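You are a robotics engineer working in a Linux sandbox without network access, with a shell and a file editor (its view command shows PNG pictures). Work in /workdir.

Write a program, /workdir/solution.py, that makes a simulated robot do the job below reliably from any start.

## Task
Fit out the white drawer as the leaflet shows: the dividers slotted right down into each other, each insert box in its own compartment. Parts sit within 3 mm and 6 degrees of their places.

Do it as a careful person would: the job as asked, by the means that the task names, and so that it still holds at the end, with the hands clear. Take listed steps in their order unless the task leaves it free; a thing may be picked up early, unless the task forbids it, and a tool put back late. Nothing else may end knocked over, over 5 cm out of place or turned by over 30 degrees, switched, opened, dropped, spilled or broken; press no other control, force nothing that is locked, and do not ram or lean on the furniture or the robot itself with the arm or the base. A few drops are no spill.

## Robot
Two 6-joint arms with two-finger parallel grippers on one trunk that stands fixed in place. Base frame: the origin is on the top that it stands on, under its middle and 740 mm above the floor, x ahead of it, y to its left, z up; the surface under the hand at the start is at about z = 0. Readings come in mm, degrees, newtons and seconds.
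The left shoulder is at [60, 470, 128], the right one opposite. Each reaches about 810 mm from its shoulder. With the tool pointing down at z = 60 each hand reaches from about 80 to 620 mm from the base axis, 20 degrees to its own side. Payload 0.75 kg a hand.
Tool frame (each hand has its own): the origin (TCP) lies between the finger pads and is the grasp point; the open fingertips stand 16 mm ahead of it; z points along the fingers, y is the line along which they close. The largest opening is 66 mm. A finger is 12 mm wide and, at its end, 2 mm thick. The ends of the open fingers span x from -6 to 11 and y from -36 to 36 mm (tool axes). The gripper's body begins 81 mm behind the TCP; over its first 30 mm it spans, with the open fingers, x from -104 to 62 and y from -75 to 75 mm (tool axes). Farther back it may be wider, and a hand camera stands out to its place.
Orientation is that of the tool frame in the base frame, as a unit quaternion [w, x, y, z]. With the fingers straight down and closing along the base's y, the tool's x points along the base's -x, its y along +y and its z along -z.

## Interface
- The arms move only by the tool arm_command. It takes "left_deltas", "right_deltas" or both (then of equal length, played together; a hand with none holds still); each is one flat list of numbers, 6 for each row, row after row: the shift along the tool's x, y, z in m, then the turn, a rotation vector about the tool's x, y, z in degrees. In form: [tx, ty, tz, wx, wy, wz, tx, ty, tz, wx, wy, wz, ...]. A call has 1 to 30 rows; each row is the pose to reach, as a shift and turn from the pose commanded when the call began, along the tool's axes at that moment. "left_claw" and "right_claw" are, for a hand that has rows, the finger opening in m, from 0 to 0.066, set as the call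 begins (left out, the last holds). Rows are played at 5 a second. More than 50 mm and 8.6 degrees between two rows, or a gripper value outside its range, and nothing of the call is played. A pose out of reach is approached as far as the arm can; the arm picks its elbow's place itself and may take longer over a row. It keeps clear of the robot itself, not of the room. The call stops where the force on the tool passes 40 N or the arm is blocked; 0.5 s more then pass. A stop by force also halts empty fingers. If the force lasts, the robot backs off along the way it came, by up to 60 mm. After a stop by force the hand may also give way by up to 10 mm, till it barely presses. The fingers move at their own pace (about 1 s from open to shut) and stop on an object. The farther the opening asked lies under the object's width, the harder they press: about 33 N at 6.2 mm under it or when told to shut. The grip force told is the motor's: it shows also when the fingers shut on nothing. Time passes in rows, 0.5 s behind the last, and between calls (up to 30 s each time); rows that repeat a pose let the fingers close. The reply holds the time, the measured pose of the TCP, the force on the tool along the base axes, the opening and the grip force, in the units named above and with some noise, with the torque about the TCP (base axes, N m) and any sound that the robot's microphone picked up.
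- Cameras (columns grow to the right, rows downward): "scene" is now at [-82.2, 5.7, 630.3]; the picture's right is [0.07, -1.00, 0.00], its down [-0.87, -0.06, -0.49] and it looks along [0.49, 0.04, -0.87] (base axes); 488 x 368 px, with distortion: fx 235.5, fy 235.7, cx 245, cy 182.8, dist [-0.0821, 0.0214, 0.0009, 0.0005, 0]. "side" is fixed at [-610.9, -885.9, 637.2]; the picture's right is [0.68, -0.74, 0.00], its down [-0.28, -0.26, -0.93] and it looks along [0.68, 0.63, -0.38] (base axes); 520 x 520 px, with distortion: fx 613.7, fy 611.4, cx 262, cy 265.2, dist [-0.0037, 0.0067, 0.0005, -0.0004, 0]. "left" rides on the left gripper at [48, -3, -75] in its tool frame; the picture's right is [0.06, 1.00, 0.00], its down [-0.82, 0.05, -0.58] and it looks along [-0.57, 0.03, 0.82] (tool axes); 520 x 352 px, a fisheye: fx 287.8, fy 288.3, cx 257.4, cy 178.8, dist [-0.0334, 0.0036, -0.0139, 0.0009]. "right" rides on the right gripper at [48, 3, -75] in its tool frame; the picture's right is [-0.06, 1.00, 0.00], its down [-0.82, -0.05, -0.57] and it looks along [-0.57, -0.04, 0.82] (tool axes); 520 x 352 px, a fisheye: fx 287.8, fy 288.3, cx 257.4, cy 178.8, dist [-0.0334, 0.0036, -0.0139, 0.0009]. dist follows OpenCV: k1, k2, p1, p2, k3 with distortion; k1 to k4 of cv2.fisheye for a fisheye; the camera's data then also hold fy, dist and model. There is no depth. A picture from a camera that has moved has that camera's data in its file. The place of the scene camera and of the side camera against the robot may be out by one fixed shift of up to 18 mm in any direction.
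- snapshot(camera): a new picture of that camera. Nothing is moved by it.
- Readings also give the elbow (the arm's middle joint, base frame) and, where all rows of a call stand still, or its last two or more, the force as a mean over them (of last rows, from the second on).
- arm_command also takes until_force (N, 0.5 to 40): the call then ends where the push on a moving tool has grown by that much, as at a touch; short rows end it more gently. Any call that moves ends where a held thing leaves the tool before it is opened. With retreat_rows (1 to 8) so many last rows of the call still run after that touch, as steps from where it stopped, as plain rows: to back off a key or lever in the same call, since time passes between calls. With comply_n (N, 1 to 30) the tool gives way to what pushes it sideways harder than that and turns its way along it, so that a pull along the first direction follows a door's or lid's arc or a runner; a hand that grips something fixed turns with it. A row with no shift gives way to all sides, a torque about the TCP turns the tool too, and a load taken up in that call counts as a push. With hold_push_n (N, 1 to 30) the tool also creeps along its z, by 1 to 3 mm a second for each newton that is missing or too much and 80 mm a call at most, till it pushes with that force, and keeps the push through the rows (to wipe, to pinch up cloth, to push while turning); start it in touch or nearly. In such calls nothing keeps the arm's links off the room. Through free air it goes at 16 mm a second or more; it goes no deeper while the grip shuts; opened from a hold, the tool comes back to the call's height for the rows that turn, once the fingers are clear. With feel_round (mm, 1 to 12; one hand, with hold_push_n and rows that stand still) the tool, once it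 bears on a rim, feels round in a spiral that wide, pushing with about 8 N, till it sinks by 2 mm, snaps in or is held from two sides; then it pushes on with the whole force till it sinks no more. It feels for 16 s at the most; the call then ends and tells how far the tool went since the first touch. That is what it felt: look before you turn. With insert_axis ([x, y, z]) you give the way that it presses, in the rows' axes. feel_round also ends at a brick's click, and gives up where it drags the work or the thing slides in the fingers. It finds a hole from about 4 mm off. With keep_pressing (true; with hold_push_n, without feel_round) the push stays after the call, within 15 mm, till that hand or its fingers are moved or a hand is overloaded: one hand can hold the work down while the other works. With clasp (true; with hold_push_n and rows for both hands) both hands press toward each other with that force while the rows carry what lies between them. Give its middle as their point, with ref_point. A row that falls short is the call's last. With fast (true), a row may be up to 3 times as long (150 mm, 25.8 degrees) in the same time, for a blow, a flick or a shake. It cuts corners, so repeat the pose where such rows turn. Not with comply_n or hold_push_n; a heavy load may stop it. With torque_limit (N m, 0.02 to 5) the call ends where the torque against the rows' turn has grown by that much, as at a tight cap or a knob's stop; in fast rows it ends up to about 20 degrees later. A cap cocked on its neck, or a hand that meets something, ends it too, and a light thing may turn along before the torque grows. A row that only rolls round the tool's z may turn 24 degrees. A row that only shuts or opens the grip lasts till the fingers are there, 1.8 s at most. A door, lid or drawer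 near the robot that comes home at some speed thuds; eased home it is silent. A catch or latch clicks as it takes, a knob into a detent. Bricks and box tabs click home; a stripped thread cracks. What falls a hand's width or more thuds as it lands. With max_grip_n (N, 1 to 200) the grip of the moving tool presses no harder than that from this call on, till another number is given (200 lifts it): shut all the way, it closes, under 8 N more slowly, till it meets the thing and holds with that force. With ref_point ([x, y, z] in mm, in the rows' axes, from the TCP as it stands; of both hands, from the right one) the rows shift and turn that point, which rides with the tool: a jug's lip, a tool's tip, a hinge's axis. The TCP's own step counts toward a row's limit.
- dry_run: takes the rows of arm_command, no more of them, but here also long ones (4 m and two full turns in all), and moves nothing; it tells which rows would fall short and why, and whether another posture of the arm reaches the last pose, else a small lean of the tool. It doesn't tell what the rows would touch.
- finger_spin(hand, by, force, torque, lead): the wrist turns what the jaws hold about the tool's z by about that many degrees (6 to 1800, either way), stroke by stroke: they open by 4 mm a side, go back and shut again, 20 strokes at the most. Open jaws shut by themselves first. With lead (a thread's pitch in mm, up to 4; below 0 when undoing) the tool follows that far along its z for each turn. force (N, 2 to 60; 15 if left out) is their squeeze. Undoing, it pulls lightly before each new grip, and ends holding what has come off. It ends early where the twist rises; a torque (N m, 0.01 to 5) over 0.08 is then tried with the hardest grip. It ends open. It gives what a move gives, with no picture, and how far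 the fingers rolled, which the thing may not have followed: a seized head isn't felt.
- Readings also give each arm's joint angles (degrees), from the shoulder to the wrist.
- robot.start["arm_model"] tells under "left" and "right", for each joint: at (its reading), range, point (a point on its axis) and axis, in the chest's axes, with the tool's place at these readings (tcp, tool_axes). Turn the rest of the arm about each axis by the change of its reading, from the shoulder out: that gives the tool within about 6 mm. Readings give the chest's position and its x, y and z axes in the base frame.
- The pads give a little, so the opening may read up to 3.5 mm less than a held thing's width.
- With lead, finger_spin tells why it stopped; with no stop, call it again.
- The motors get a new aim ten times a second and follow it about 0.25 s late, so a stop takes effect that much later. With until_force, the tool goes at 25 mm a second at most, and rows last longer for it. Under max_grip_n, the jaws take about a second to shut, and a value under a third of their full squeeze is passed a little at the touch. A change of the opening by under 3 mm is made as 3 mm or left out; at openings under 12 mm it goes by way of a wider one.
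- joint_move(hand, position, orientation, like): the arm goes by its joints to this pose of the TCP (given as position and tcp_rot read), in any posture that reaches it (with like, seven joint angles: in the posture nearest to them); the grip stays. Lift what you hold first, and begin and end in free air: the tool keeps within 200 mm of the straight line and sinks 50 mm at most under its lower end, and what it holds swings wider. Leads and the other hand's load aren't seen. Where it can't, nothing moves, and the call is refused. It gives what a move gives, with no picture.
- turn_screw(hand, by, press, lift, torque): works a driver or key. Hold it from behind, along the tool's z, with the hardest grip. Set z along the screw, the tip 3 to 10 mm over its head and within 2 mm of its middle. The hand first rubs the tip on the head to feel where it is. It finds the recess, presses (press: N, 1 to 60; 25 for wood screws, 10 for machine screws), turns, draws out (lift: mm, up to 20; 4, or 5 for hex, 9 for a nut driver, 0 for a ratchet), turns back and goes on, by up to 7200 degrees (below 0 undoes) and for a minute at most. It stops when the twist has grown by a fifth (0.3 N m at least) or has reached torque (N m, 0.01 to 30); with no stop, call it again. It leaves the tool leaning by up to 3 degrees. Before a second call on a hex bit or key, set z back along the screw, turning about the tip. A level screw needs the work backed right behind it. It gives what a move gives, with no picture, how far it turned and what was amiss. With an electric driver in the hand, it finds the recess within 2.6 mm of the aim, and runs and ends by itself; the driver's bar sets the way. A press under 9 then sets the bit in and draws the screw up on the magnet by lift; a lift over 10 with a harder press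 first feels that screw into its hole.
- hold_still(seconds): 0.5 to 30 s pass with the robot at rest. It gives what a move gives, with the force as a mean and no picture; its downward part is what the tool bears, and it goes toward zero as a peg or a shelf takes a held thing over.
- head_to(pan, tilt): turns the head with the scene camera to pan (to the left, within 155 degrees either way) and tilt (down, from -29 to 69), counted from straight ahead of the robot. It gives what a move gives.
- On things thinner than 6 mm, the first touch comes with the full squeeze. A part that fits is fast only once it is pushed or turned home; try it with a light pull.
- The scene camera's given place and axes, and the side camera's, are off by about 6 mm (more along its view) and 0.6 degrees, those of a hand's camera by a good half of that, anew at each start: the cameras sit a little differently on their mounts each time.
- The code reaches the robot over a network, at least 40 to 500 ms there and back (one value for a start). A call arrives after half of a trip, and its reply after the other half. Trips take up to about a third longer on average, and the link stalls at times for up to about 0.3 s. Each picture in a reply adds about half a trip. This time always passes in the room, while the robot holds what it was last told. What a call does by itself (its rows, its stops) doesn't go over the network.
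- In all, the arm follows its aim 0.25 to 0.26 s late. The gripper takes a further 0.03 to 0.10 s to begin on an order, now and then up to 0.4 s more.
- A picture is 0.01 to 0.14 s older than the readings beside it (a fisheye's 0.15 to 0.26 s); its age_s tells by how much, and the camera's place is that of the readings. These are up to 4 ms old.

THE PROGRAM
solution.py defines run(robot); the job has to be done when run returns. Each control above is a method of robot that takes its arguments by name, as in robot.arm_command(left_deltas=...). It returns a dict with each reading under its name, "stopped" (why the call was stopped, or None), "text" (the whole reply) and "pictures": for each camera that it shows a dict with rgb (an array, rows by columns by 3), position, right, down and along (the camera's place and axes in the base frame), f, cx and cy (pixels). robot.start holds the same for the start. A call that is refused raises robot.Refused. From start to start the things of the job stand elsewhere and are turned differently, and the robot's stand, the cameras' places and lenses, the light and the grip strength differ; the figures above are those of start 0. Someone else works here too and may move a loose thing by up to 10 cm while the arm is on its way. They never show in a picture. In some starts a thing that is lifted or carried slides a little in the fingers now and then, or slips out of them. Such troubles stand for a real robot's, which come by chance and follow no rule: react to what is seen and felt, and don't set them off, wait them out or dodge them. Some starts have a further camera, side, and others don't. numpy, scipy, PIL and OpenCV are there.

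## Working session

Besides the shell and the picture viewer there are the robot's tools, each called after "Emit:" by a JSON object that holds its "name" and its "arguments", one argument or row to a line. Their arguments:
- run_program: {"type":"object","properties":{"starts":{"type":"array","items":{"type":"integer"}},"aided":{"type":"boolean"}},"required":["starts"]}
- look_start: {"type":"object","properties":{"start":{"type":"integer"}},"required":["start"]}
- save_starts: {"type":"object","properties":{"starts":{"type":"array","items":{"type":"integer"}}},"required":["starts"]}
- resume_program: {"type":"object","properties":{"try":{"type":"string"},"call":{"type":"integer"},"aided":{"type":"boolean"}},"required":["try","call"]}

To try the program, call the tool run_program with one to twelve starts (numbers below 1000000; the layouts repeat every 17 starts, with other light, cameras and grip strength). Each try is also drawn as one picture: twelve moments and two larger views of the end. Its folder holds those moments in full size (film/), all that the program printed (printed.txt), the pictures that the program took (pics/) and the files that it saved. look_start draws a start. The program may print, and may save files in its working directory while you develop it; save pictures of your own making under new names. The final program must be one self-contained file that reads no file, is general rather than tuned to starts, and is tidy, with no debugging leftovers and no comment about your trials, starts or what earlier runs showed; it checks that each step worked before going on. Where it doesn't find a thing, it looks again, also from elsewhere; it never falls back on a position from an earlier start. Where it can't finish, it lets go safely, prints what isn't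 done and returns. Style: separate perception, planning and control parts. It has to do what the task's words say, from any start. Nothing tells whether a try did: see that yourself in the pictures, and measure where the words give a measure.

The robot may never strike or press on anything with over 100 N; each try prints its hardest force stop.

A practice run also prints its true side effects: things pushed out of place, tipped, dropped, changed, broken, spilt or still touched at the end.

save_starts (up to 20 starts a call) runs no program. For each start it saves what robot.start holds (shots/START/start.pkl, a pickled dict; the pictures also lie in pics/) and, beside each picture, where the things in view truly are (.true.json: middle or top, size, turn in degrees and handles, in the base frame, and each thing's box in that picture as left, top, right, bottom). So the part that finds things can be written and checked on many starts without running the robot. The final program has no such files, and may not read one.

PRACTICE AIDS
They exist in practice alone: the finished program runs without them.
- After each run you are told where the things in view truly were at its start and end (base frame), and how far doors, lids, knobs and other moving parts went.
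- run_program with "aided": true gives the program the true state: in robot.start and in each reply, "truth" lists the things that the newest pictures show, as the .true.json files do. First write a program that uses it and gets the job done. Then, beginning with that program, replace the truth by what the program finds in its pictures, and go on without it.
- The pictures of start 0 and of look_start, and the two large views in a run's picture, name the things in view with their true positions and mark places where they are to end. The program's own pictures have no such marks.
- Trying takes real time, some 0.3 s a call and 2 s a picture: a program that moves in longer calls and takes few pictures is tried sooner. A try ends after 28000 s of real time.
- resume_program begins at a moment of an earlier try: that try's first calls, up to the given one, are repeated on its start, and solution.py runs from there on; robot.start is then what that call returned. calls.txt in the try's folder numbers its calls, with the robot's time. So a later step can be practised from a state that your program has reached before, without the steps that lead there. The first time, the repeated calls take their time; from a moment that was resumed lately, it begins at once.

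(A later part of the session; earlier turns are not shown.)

Emit:
{"name": "run_program", "arguments": {
  "starts": [17,20,25,28,30,32],
  "aided": true
}}

```text
start 17: the program ran to its end; ended at 3 s after 2 calls; force stops 0; side effects: none; picture: runs/005_start17/film.png
truly, at the start (base frame, mm): white drawer middle [232.0, 21.0, 31.0], turned -96.0 degrees; long divider middle [242.0, 324.0, 29.0], turned -66.0 degrees; long divider middle [296.0, 348.0, 29.0], turned -66.0 degrees; short divider middle [154.0, -259.0, 29.0], turned -75.0 degrees; short divider middle [202.0, -246.0, 29.0], turned -75.0 degrees; short divider middle [251.0, -233.0, 29.0], turned -75.0 degrees; red insert box middle [451.0, 290.0, 30.0], turned 143.0 degrees; red insert box middle [340.0, -191.0, 30.0], turned -115.0 degrees; blue insert box middle [516.0, -387.0, 30.0], turned 123.0 degrees; blue insert box middle [394.0, 210.0, 30.0], turned 0.0 degrees; leaflet middle [549.0, 0.0, 133.0], turned -90.0 degrees; short slotted holder middle [269.0, 336.0, 11.0], turned -66.0 degrees; wide slotted holder middle [202.0, -246.0, 11.0], turned -75.0 degrees
truly, at the end (base frame, mm): white drawer middle [232.0, 21.0, 31.0], turned -96.0 degrees; long divider middle [242.0, 324.0, 29.0], turned -66.0 degrees; long divider middle [296.0, 348.0, 29.0], turned -66.0 degrees; short divider middle [154.0, -259.0, 29.0], turned -75.0 degrees; short divider middle [202.0, -246.0, 29.0], turned -75.0 degrees; short divider middle [251.0, -233.0, 29.0], turned -75.0 degrees; red insert box middle [451.0, 290.0, 30.0], turned 143.0 degrees; red insert box middle [340.0, -191.0, 30.0], turned -115.0 degrees; blue insert box middle [516.0, -387.0, 30.0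], turned 123.0 degrees; blue insert box middle [394.0, 210.0, 30.0], turned 0.0 degrees; short slotted holder middle [269.0, 336.0, 11.0], turned -66.0 degrees; wide slotted holder middle [202.0, -246.0, 11.0], turned -75.0 degrees
go left [250. 400. 260.] err [ 1.1 -0.8 -0.1] [-0.74 -0.22 -0.17] F [1.3, -0.8, 1.9] w 66.0 0.0 q [19.7, -29.3, 0.0, 111.5, 0.6, 97.4, -0.4] t 2.3 None [] 1.2
go right [ 250. -400.  260.] err [2.3 1.6 0.4] [ 0.96 -0.18 -0.08] F [2.0, 2.8, 2.3] w 66.0 0.1 q [19.6, -29.1, 0.0, 111.2, 0.8, 97.4, -0.2] t 2.3 None [] 1.2
snap scene 1 0.5 None

start 20: the program ran to its end; ended at 3 s after 2 calls; force stops 0; side effects: none; picture: runs/005_start20/film.png
truly, at the start (base frame, mm): white drawer middle [289.0, 36.0, 31.0], turned -99.0 degrees; long divider middle [199.0, 381.0, 29.0], turned -87.0 degrees; long divider middle [259.0, 384.0, 29.0], turned -87.0 degrees; short divider middle [158.0, -216.0, 29.0], turned -94.0 degrees; short divider middle [208.0, -220.0, 29.0], turned -94.0 degrees; short divider middle [258.0, -224.0, 29.0], turned -94.0 degrees; red insert box middle [362.0, 256.0, 30.0], turned -55.0 degrees; red insert box middle [352.0, -171.0, 30.0], turned -76.0 degrees; blue insert box middle [479.0, -281.0, 30.0], turned -38.0 degrees; blue insert box middle [532.0, 310.0, 30.0], turned -9.0 degrees; leaflet middle [533.0, 11.0, 133.0], turned -89.0 degrees; wide slotted holder middle [208.0, -220.0, 11.0], turned -94.0 degrees; short slotted holder middle [229.0, 382.0, 11.0], turned -87.0 degrees
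truly, at the end (base frame, mm): white drawer middle [289.0, 36.0, 31.0], turned -99.0 degrees; long divider middle [199.0, 381.0, 29.0], turned -87.0 degrees; long divider middle [259.0, 384.0, 29.0], turned -87.0 degrees; short divider middle [158.0, -216.0, 29.0], turned -94.0 degrees; short divider middle [208.0, -220.0, 29.0], turned -94.0 degrees; short divider middle [258.0, -224.0, 29.0], turned -94.0 degrees; red insert box middle [362.0, 256.0, 30.0], turned -55.0 degrees; red insert box middle [352.0, -171.0, 30.0], turned -76.0 degrees; blue insert box middle [479.0, -281.0, 30.0], turned -38.0 degrees; blue insert box middle [532.0, 310.0, 30.0], turned -9.0 degrees; short slotted holder middle [229.0, 382.0, 11.0], turned -87.0 degrees; wide slotted holder middle [208.0, -220.0, 11.0], turned -94.0 degrees
go left [250. 400. 260.] err [ 0.1 -1.  -1.3] [-0.74 -0.22 -0.04] F [1.8, -1.0, 1.2] w 66.1 0.0 q [19.9, -29.4, 0.0, 111.8, 0.6, 97.3, -0.1] t 2.6 None [] 1.1
go right [ 250. -400.  260.] err [ 0.1 -0.2 -0.4] [ 0.98 -0.29 -0.08] F [2.0, 1.6, 2.0] w 66.1 0.1 q [19.4, -29.6, 0.0, 111.8, 0.8, 97.3, -0.4] t 2.6 None [] 1.1
snap scene 1 0.5 None

start 25: the program ran to its end; ended at 2 s after 2 calls; force stops 0; side effects: none; picture: runs/005_start25/film.png
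truly, at the start (base frame, mm): white drawer middle [278.0, 3.0, 31.0], turned -174.0 degrees; long divider middle [241.0, 306.0, 29.0], turned -84.0 degrees; long divider middle [300.0, 312.0, 29.0], turned -84.0 degrees; short divider middle [177.0, -294.0, 29.0], turned -84.0 degrees; short divider middle [227.0, -289.0, 29.0], turned -84.0 degrees; short divider middle [277.0, -285.0, 29.0], turned -84.0 degrees; red insert box middle [560.0, 280.0, 30.0], turned -52.0 degrees; red insert box middle [398.0, -171.0, 30.0], turned -104.0 degrees; blue insert box middle [413.0, -334.0, 30.0], turned -153.0 degrees; blue insert box middle [375.0, 245.0, 30.0], turned -128.0 degrees; wide slotted holder middle [227.0, -289.0, 11.0], turned -84.0 degrees; short slotted holder middle [270.0, 309.0, 11.0], turned -84.0 degrees; leaflet middle [602.0, -12.0, 133.0], turned -89.0 degrees
truly, at the end (base frame, mm): white drawer middle [278.0, 3.0, 31.0], turned -174.0 degrees; long divider middle [241.0, 306.0, 29.0], turned -84.0 degrees; long divider middle [300.0, 312.0, 29.0], turned -84.0 degrees; short divider middle [177.0, -294.0, 29.0], turned -84.0 degrees; short divider middle [227.0, -289.0, 29.0], turned -84.0 degrees; short divider middle [277.0, -285.0, 29.0], turned -84.0 degrees; red insert box middle [560.0, 280.0, 30.0], turned -52.0 degrees; red insert box middle [398.0, -171.0, 30.0], turned -104.0 degrees; blue insert box middle [413.0, -334.0, 30.0], turned -153.0 degrees; blue insert box middle [375.0, 245.0, 30.0], turned -128.0 degrees; short slotted holder middle [270.0, 309.0, 11.0], turned -84.0 degrees; wide slotted holder middle [227.0, -289.0, 11.0], turned -84.0 degrees
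go left [250. 400. 260.] err [ 0.8 -1.3  0. ] [-0.64 -0.35  0.3 ] F [1.7, -0.6, 1.2] w 66.0 0.1 q [20.0, -29.4, 0.0, 111.6, 0.5, 97.4, 0.3] t 2.0 None [] 0.9
go right [ 250. -400.  260.] err [ 0.8  1.1 -0.3] [ 0.6  -0.13 -0.42] F [1.4, 0.6, 1.2] w 66.0 0.1 q [19.9, -29.3, 0.0, 111.5, 0.5, 97.5, 0.3] t 2.0 None [] 0.9
snap scene 1 0.5 None

start 28: the program ran to its end; ended at 3 s after 2 calls; force stops 0; side effects: none; picture: runs/005_start28/film.png
truly, at the start (base frame, mm): white drawer middle [368.0, 46.0, 31.0], turned -93.0 degrees; long divider middle [176.0, 332.0, 29.0], turned -106.0 degrees; long divider middle [233.0, 316.0, 29.0], turned -106.0 degrees; short divider middle [203.0, -201.0, 29.0], turned -84.0 degrees; short divider middle [252.0, -196.0, 29.0], turned -84.0 degrees; short divider middle [302.0, -191.0, 29.0], turned -84.0 degrees; red insert box middle [446.0, 369.0, 30.0], turned -51.0 degrees; red insert box middle [428.0, -144.0, 30.0], turned -111.0 degrees; blue insert box middle [500.0, -247.0, 30.0], turned -47.0 degrees; blue insert box middle [409.0, 295.0, 30.0], turned -87.0 degrees; wide slotted holder middle [252.0, -196.0, 11.0], turned -84.0 degrees; short slotted holder middle [204.0, 324.0, 11.0], turned -106.0 degrees; leaflet middle [599.0, 50.0, 133.0], turned -90.0 degrees
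truly, at the end (base frame, mm): white drawer middle [368.0, 46.0, 31.0], turned -93.0 degrees; long divider middle [176.0, 332.0, 29.0], turned -106.0 degrees; long divider middle [233.0, 316.0, 29.0], turned -106.0 degrees; short divider middle [203.0, -201.0, 29.0], turned -84.0 degrees; short divider middle [252.0, -196.0, 29.0], turned -84.0 degrees; short divider middle [302.0, -191.0, 29.0], turned -84.0 degrees; red insert box middle [446.0, 369.0, 30.0], turned -51.0 degrees; red insert box middle [428.0, -144.0, 30.0], turned -111.0 degrees; blue insert box middle [500.0, -247.0, 30.0], turned -47.0 degrees; blue insert box middle [409.0, 295.0, 30.0], turned -87.0 degrees; short slotted holder middle [204.0, 324.0, 11.0], turned -106.0 degrees; wide slotted holder middle [252.0, -196.0, 11.0], turned -84.0 degrees
go left [250. 400. 260.] err [ 1.  -0.1 -1.2] [-0.36 -0.05 -0.04] F [1.8, -1.0, 1.4] w 65.9 0.0 q [19.9, -29.2, 0.0, 111.6, 0.3, 97.5, -0.2] t 2.2 None [] 1.1
go right [ 250. -400.  260.] err [ 1.  -1.6 -1.2] [ 0.81  0.03 -0.42] F [1.0, 1.0, 1.4] w 65.9 0.0 q [19.0, -29.4, 0.0, 111.7, 0.7, 97.5, -0.6] t 2.2 None [] 1.1
snap scene 1 0.5 None

start 30: the program ran to its end; ended at 3 s after 2 calls; force stops 0; side effects: none; picture: runs/005_start30/film.png
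truly, at the start (base frame, mm): white drawer middle [292.0, -50.0, 31.0], turned -90.0 degrees; long divider middle [178.0, 249.0, 29.0], turned -91.0 degrees; long divider middle [238.0, 248.0, 29.0], turned -91.0 degrees; short divider middle [138.0, -255.0, 29.0], turned -108.0 degrees; short divider middle [186.0, -271.0, 29.0], turned -108.0 degrees; short divider middle [234.0, -286.0, 29.0], turned -108.0 degrees; red insert box middle [322.0, 292.0, 30.0], turned 21.0 degrees; red insert box middle [439.0, -137.0, 30.0], turned -113.0 degrees; blue insert box middle [446.0, -392.0, 30.0], turned -88.0 degrees; blue insert box middle [399.0, 167.0, 30.0], turned -64.0 degrees; short slotted holder middle [208.0, 248.0, 11.0], turned -91.0 degrees; wide slotted holder middle [186.0, -271.0, 11.0], turned -108.0 degrees; leaflet middle [604.0, -91.0, 133.0], turned -89.0 degrees
truly, at the end (base frame, mm): white drawer middle [292.0, -50.0, 31.0], turned -90.0 degrees; long divider middle [178.0, 249.0, 29.0], turned -91.0 degrees; long divider middle [238.0, 248.0, 29.0], turned -91.0 degrees; short divider middle [138.0, -255.0, 29.0], turned -108.0 degrees; short divider middle [186.0, -271.0, 29.0], turned -108.0 degrees; short divider middle [234.0, -286.0, 29.0], turned -108.0 degrees; red insert box middle [322.0, 292.0, 30.0], turned 21.0 degrees; red insert box middle [439.0, -137.0, 30.0], turned -113.0 degrees; blue insert box middle [446.0, -392.0, 30.0], turned -88.0 degrees; blue insert box middle [399.0, 167.0, 30.0], turned -64.0 degrees; wide slotted holder middle [186.0, -271.0, 11.0], turned -108.0 degrees; short slotted holder middle [208.0, 248.0, 11.0], turned -91.0 degrees
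go left [250. 400. 260.] err [ 1.7 -0.5 -1.5] [-0.85 -0.2   0.3 ] F [1.9, -0.7, 1.8] w 66.0 0.0 q [19.6, -29.2, 0.0, 111.7, 0.7, 97.1, 0.0] t 2.3 None [] 1.1
go right [ 250. -400.  260.] err [ 0.1  2.1 -1. ] [ 0.44 -0.5  -0.3 ] F [1.8, 1.3, 0.9] w 66.0 0.1 q [20.5, -29.5, 0.0, 111.8, 0.3, 97.2, 0.8] t 2.3 None [] 1.1
snap scene 1 0.6 None

start 32: the program ran to its end; ended at 3 s after 2 calls; force stops 0; side effects: none; picture: runs/005_start32/film.png
truly, at the start (base frame, mm): white drawer middle [330.0, -37.0, 31.0], turned 88.0 degrees; long divider middle [201.0, 257.0, 29.0], turned -72.0 degrees; long divider middle [258.0, 276.0, 29.0], turned -72.0 degrees; short divider middle [89.0, -269.0, 29.0], turned -96.0 degrees; short divider middle [138.0, -274.0, 29.0], turned -96.0 degrees; short divider middle [188.0, -279.0, 29.0], turned -96.0 degrees; red insert box middle [481.0, 274.0, 30.0], turned -86.0 degrees; red insert box middle [350.0, -227.0, 30.0], turned -86.0 degrees; blue insert box middle [430.0, -266.0, 30.0], turned 82.0 degrees; blue insert box middle [344.0, 138.0, 30.0], turned -76.0 degrees; leaflet middle [549.0, 0.0, 133.0], turned -90.0 degrees; wide slotted holder middle [138.0, -274.0, 11.0], turned -96.0 degrees; short slotted holder middle [229.0, 267.0, 11.0], turned -72.0 degrees
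truly, at the end (base frame, mm): white drawer middle [330.0, -37.0, 31.0], turned 88.0 degrees; long divider middle [201.0, 257.0, 29.0], turned -72.0 degrees; long divider middle [258.0, 276.0, 29.0], turned -72.0 degrees; short divider middle [89.0, -269.0, 29.0], turned -96.0 degrees; short divider middle [138.0, -274.0, 29.0], turned -96.0 degrees; short divider middle [188.0, -279.0, 29.0], turned -96.0 degrees; red insert box middle [481.0, 274.0, 30.0], turned -86.0 degrees; red insert box middle [350.0, -227.0, 30.0], turned -86.0 degrees; blue insert box middle [430.0, -266.0, 30.0], turned 82.0 degrees; blue insert box middle [344.0, 138.0, 30.0], turned -76.0 degrees; short slotted holder middle [229.0, 267.0, 11.0], turned -72.0 degrees; wide slotted holder middle [138.0, -274.0, 11.0], turned -96.0 degrees
go left [250. 400. 260.] err [-0.2  0.4 -0.1] [-0.76 -0.33 -0.04] F [2.1, -1.1, 2.1] w 66.0 0.1 q [19.6, -29.7, 0.0, 111.7, 0.6, 97.4, -0.4] t 2.4 None [] 1.0
go right [ 250. -400.  260.] err [-0.8  1.4  0.9] [ 0.62 -0.24 -0.19] F [1.2, 0.8, 2.0] w 66.0 0.0 q [20.1, -29.5, 0.0, 111.4, 0.5, 97.8, 0.4] t 2.4 None [] 1.0
snap scene 1 0.4 None
```

```bash
cd /workdir && ls -la . src dev runs && cat src/a_geom.py src/b_picture.py
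```

```text
.:
total 40
drwxr-xr-x  9 agent agent 4096 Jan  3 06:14 .
drwxr-xr-x 22 root  root  4096 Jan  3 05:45 ..
drwxr-xr-x  2 agent agent 4096 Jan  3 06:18 dev
drwxr-xr-x  2 agent agent 4096 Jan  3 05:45 pics
drwxr-xr-x 11 agent agent 4096 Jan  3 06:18 runs
drwxr-xr-x 19 agent agent 4096 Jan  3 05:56 shots
-rw-r--r--  1 agent agent 2409 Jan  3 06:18 solution.py
drwxr-xr-x  2 agent agent 4096 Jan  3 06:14 src
drwxr-xr-x  3 agent agent 4096 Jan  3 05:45 start0
drwxr-xr-x  2 agent agent 4096 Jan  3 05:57 view

dev:
total 163904
drwxr-xr-x 2 agent agent      4096 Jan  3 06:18 .
drwxr-xr-x 9 agent agent      4096 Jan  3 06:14 ..
-rw-r--r-- 1 agent agent      2224 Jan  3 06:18 common.py
-rw-r--r-- 1 agent agent      1445 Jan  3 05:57 e1.py
-rw-r--r-- 1 agent agent       776 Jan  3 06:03 e2.py
-rw-r--r-- 1 agent agent      1226 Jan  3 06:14 e3.py
-rw-r--r-- 1 agent agent       154 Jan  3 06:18 e4.py
-rw-r--r-- 1 agent agent      2255 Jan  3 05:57 explib.py
-rw-r--r-- 1 agent agent      1247 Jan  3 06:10 fing.py
-rw-r--r-- 1 agent agent      3062 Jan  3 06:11 fing2.py
-rw-r--r-- 1 agent agent      1976 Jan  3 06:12 geo.py
-rw-r--r-- 1 agent agent       804 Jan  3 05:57 mont.py
-rw-r--r-- 1 agent agent      2260 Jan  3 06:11 mounts.pkl
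-rw-r--r-- 1 agent agent       924 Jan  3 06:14 stats.py
-rw-r--r-- 1 agent agent 167737028 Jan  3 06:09 sweep.pkl
-rw-r--r-- 1 agent agent       718 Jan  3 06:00 t1.py
-rw-r--r-- 1 agent agent      1311 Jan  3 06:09 t2.py
-rw-r--r-- 1 agent agent       640 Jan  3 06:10 t3.py
-rw-r--r-- 1 agent agent      1257 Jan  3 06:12 t4.py
-rw-r--r-- 1 agent agent       795 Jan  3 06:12 t5.py
-rw-r--r-- 1 agent agent       420 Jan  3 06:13 t6.py
-rw-r--r-- 1 agent agent       842 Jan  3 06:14 t7.py
-rw-r--r-- 1 agent agent      1139 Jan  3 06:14 t8.py
-rw-r--r-- 1 agent agent       571 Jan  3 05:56 tt.py

runs:
total 44
drwxr-xr-x 11 agent agent 4096 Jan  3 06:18 .
drwxr-xr-x  9 agent agent 4096 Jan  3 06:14 ..
drwxr-xr-x  4 agent agent 4096 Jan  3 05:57 002_start0
drwxr-xr-x  4 agent agent 4096 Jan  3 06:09 003_start0
drwxr-xr-x  4 agent agent 4096 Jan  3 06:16 004_start0
drwxr-xr-x  4 agent agent 4096 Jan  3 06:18 005_start17
drwxr-xr-x  4 agent agent 4096 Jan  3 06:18 005_start20
drwxr-xr-x  4 agent agent 4096 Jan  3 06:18 005_start25
drwxr-xr-x  4 agent agent 4096 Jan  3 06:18 005_start28
drwxr-xr-x  4 agent agent 4096 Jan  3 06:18 005_start30
drwxr-xr-x  4 agent agent 4096 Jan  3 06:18 005_start32

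src:
total 52
drwxr-xr-x 2 agent agent  4096 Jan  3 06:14 .
drwxr-xr-x 9 agent agent  4096 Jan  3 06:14 ..
-rw-r--r-- 1 agent agent  4662 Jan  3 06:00 a_geom.py
-rw-r--r-- 1 agent agent  2941 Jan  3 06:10 b_picture.py
-rw-r--r-- 1 agent agent  7779 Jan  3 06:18 c_shapes.py
-rw-r--r-- 1 agent agent 15463 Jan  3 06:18 d_fit.py
-rw-r--r-- 1 agent agent  5107 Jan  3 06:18 e_hand.py
import itertools

import cv2
import numpy as np
from scipy import ndimage
from scipy.spatial.transform import Rotation

HANDS = ("left", "right")
X, Y, Z = np.eye(3)


# ======================================================================
# Geometry (millimetres; degrees where an angle is named, else radians)
# ======================================================================

def pose(position=(0, 0, 0), rotation=np.eye(3)):
    T = np.eye(4)
    T[:3, :3], T[:3, 3] = rotation, position
    return T


def inverse(T):
    return pose(-T[:3, :3].T @ T[:3, 3], T[:3, :3].T)


def apply(T, points):
    return np.asarray(points, float) @ T[:3, :3].T + T[:3, 3]


def rotation_of(vector):
    return cv2.Rodrigues(np.asarray(vector, float))[0]


def vector_of(rotation):
    return Rotation.from_matrix(rotation).as_rotvec()


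def turn(axis, degrees):
    return pose(rotation=rotation_of(axis * np.radians(degrees)))


def on_table(x, y, yaw, z=0.0):
    return pose((x, y, z)) @ turn(Z, yaw)


def yaw_of(T):
    return np.degrees(np.arctan2(T[1, 0], T[0, 0]))


def tilt_of(T):
    return np.degrees(np.arccos(np.clip(T[2, 2], -1, 1)))


def nudge(T, step):
    """T shifted and turned by a 6-vector given in T's own axes."""
    return T @ pose(step[:3], rotation_of(step[3:]))


def offset(A, B):
    """The 6-vector for which nudge(A, vector) is B."""
    D = inverse(A) @ B
    return np.r_[D[:3, 3], vector_of(D[:3, :3])]


def gap(A, B):
    """Distance and angle (degrees) between two poses."""
    step = offset(A, B)
    return np.linalg.norm(step[:3]), np.degrees(np.linalg.norm(step[3:]))


def unit(v):
    return v / np.maximum(np.linalg.norm(v, axis=-1, keepdims=True), 1e-9)


def spread(shift, degrees):
    """Standard deviations of a pose as a 6-vector."""
    return np.r_[np.ones(3) * shift, np.radians(np.ones(3) * degrees)]


class Chain:
    """Kinematics of one arm: waist, shoulder, elbow and a roll-pitch-roll wrist."""

    JOINTS = [0, 1, 3, 4, 5, 6]

    def __init__(self, model, chest):
        points = np.array(model["point"])[self.JOINTS] + chest
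        at = np.radians(model["at"])[self.JOINTS]
        self.limits = np.radians(model["range"])[self.JOINTS]
        self.mirror = np.sign(model["axis"][0][2])
        self.shoulder = points[1]
        upper = points[2] - points[1]
        self.upper = np.linalg.norm(upper)
        self.fore = np.linalg.norm(points[4] - points[2])
        self.hand = np.linalg.norm(np.array(model["tcp"]) + chest - points[4])
        outward = rotation_of(Z * self.mirror * at[0]) @ X
        self.crook = np.arctan2(upper @ outward, upper[2]) - at[1]

    def frames(self, q):
        """Tool pose, and a point on and the direction of each joint axis."""
        waist = rotation_of(Z * self.mirror * q[0])
        elbow = self.shoulder + waist @ rotation_of(Y * (q[1] + self.crook)) @ Z * self.upper
        fore = waist @ rotation_of(Y * (q[1] + q[2]))
        wrist = elbow + fore[:, 2] * self.fore
        rolled = fore @ rotation_of(Z * self.mirror * q[3])
        tool = rolled @ rotation_of(Y * q[4]) @ rotation_of(Z * self.mirror * q[5])
        points = np.array([self.shoulder, self.shoulder, elbow, wrist, wrist, wrist])
        axes = np.array([Z * self.mirror, waist[:, 1], waist[:, 1], fore[:, 2] * self.mirror,
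                         rolled[:, 1], tool[:, 2] * self.mirror])
        return pose(wrist + tool[:, 2] * self.hand, tool), points, axes

    def forward(self, q):
        return self.frames(q)[0]

    def jacobian(self, q):
        """Shift and turn of the tool, in its own axes, for each joint."""
        T, points, axes = self.frames(q)
        return np.hstack([np.cross(axes, T[:3, 3] - points) @ T[:3, :3], axes @ T[:3, :3]]).T

    def solve(self, T):
        """Elbow-up joint angles for a tool pose, or None if it lies beyond the arm's length."""
        reach = T[:3, 3] - T[:3, 2] * self.hand - self.shoulder
        bend = (reach @ reach - self.upper ** 2 - self.fore ** 2) / (2 * self.upper * self.fore)
        if abs(bend) > 1:
            return None
        bend = np.arccos(bend)
        waist = np.arctan2(reach[1], reach[0])
        lean = (np.arctan2(np.hypot(reach[0], reach[1]), reach[2])
                - np.arctan2(self.fore * np.sin(bend), self.upper + self.fore * np.cos(bend)))
        W = (rotation_of(Z * waist) @ rotation_of(Y * (lean + bend))).T @ T[:3, :3]
        return np.array([self.mirror * waist, lean - self.crook, bend + self.crook,
                         self.mirror * np.arctan2(W[1, 2], W[0, 2]), np.arccos(np.clip(W[2, 2], -1, 1)),
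                         self.mirror * np.arctan2(W[2, 1], -W[2, 0])])


# ======================================================================
# Perception: pictures
# ======================================================================

class Picture:
    """A camera's picture with its lens model and the place that the robot gives for it."""

    FIELD = 1.03      # radians from the axis; beyond it a fisheye's picture is black

    def __init__(self, data):
        self.rgb = np.asarray(data["rgb"], np.float32)
        self.size = np.array(self.rgb.shape[1::-1])
        self.focal = np.array([data["f"], data.get("fy", data["f"])])
        self.centre = np.array([data["cx"], data["cy"]])
        self.dist = np.asarray(data.get("dist", np.zeros(5)), float)
        self.fisheye = data.get("model") == "fisheye"
        u, _, vt = np.linalg.svd(np.c_[data["right"], data["down"], data["along"]])
        self.given = pose(data["position"], u @ vt)

    def project(self, points):
        """Pixels of points given in the camera's frame."""
        k = self.dist
        if self.fisheye:
            radius = np.maximum(np.hypot(points[..., 0], points[..., 1]), 1e-9)
            angle = np.arctan2(radius, points[..., 2])
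            a = np.minimum(angle, 1.2) ** 2
            scale = angle * (1 + a * (k[0] + a * (k[1] + a * (k[2] + a * k[3])))) / radius
            return points[..., :2] * scale[..., None] * self.focal + self.centre
        x, y = np.moveaxis(points[..., :2] / np.maximum(points[..., 2:], 1.0), -1, 0)
        r = np.minimum(x * x + y * y, 4.0)
        scale = 1 + r * (k[0] + r * (k[1] + r * k[4]))
        return np.stack([x * scale + 2 * k[2] * x * y + k[3] * (r + 2 * x * x),
                         y * scale + 2 * k[3] * x * y + k[2] * (r + 2 * y * y)], -1) * self.focal + self.centre

    def rays(self, pixels):
        """Unit directions, in the camera's frame, through pixels."""
        flat = (np.asarray(pixels, float).reshape(-1, 1, 2) - self.centre) / self.focal
        undistort = cv2.fisheye.undistortPoints if self.fisheye else cv2.undistortPoints
        flat = undistort(flat, np.eye(3), self.dist).reshape(np.shape(pixels))
        return unit(np.concatenate([flat, np.ones_like(flat[..., :1])], -1))

    def covers(self, pixels, margin=2):
        inside = np.all((pixels >= margin) & (pixels <= self.size - 1 - margin), -1)
        if self.fisheye:
            inside &= np.linalg.norm(pixels - self.centre, axis=-1) < self.FIELD * self.focal[0] * 0.94 - margin
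        return inside


def sample(image, pixels, method=cv2.INTER_LINEAR):
    """Values of an image at pixels (any leading shape)."""
    shape = pixels.shape[:-1]
    count = int(np.prod(shape))
    grid = np.zeros((count // 512 + 1, 512, 2), np.float32)
    grid.reshape(-1, 2)[:count] = pixels.reshape(-1, 2)
    values = cv2.remap(image, grid, None, method, borderMode=cv2.BORDER_REPLICATE)
    return values.reshape((-1,) + image.shape[2:])[:count].reshape(shape + image.shape[2:])
```

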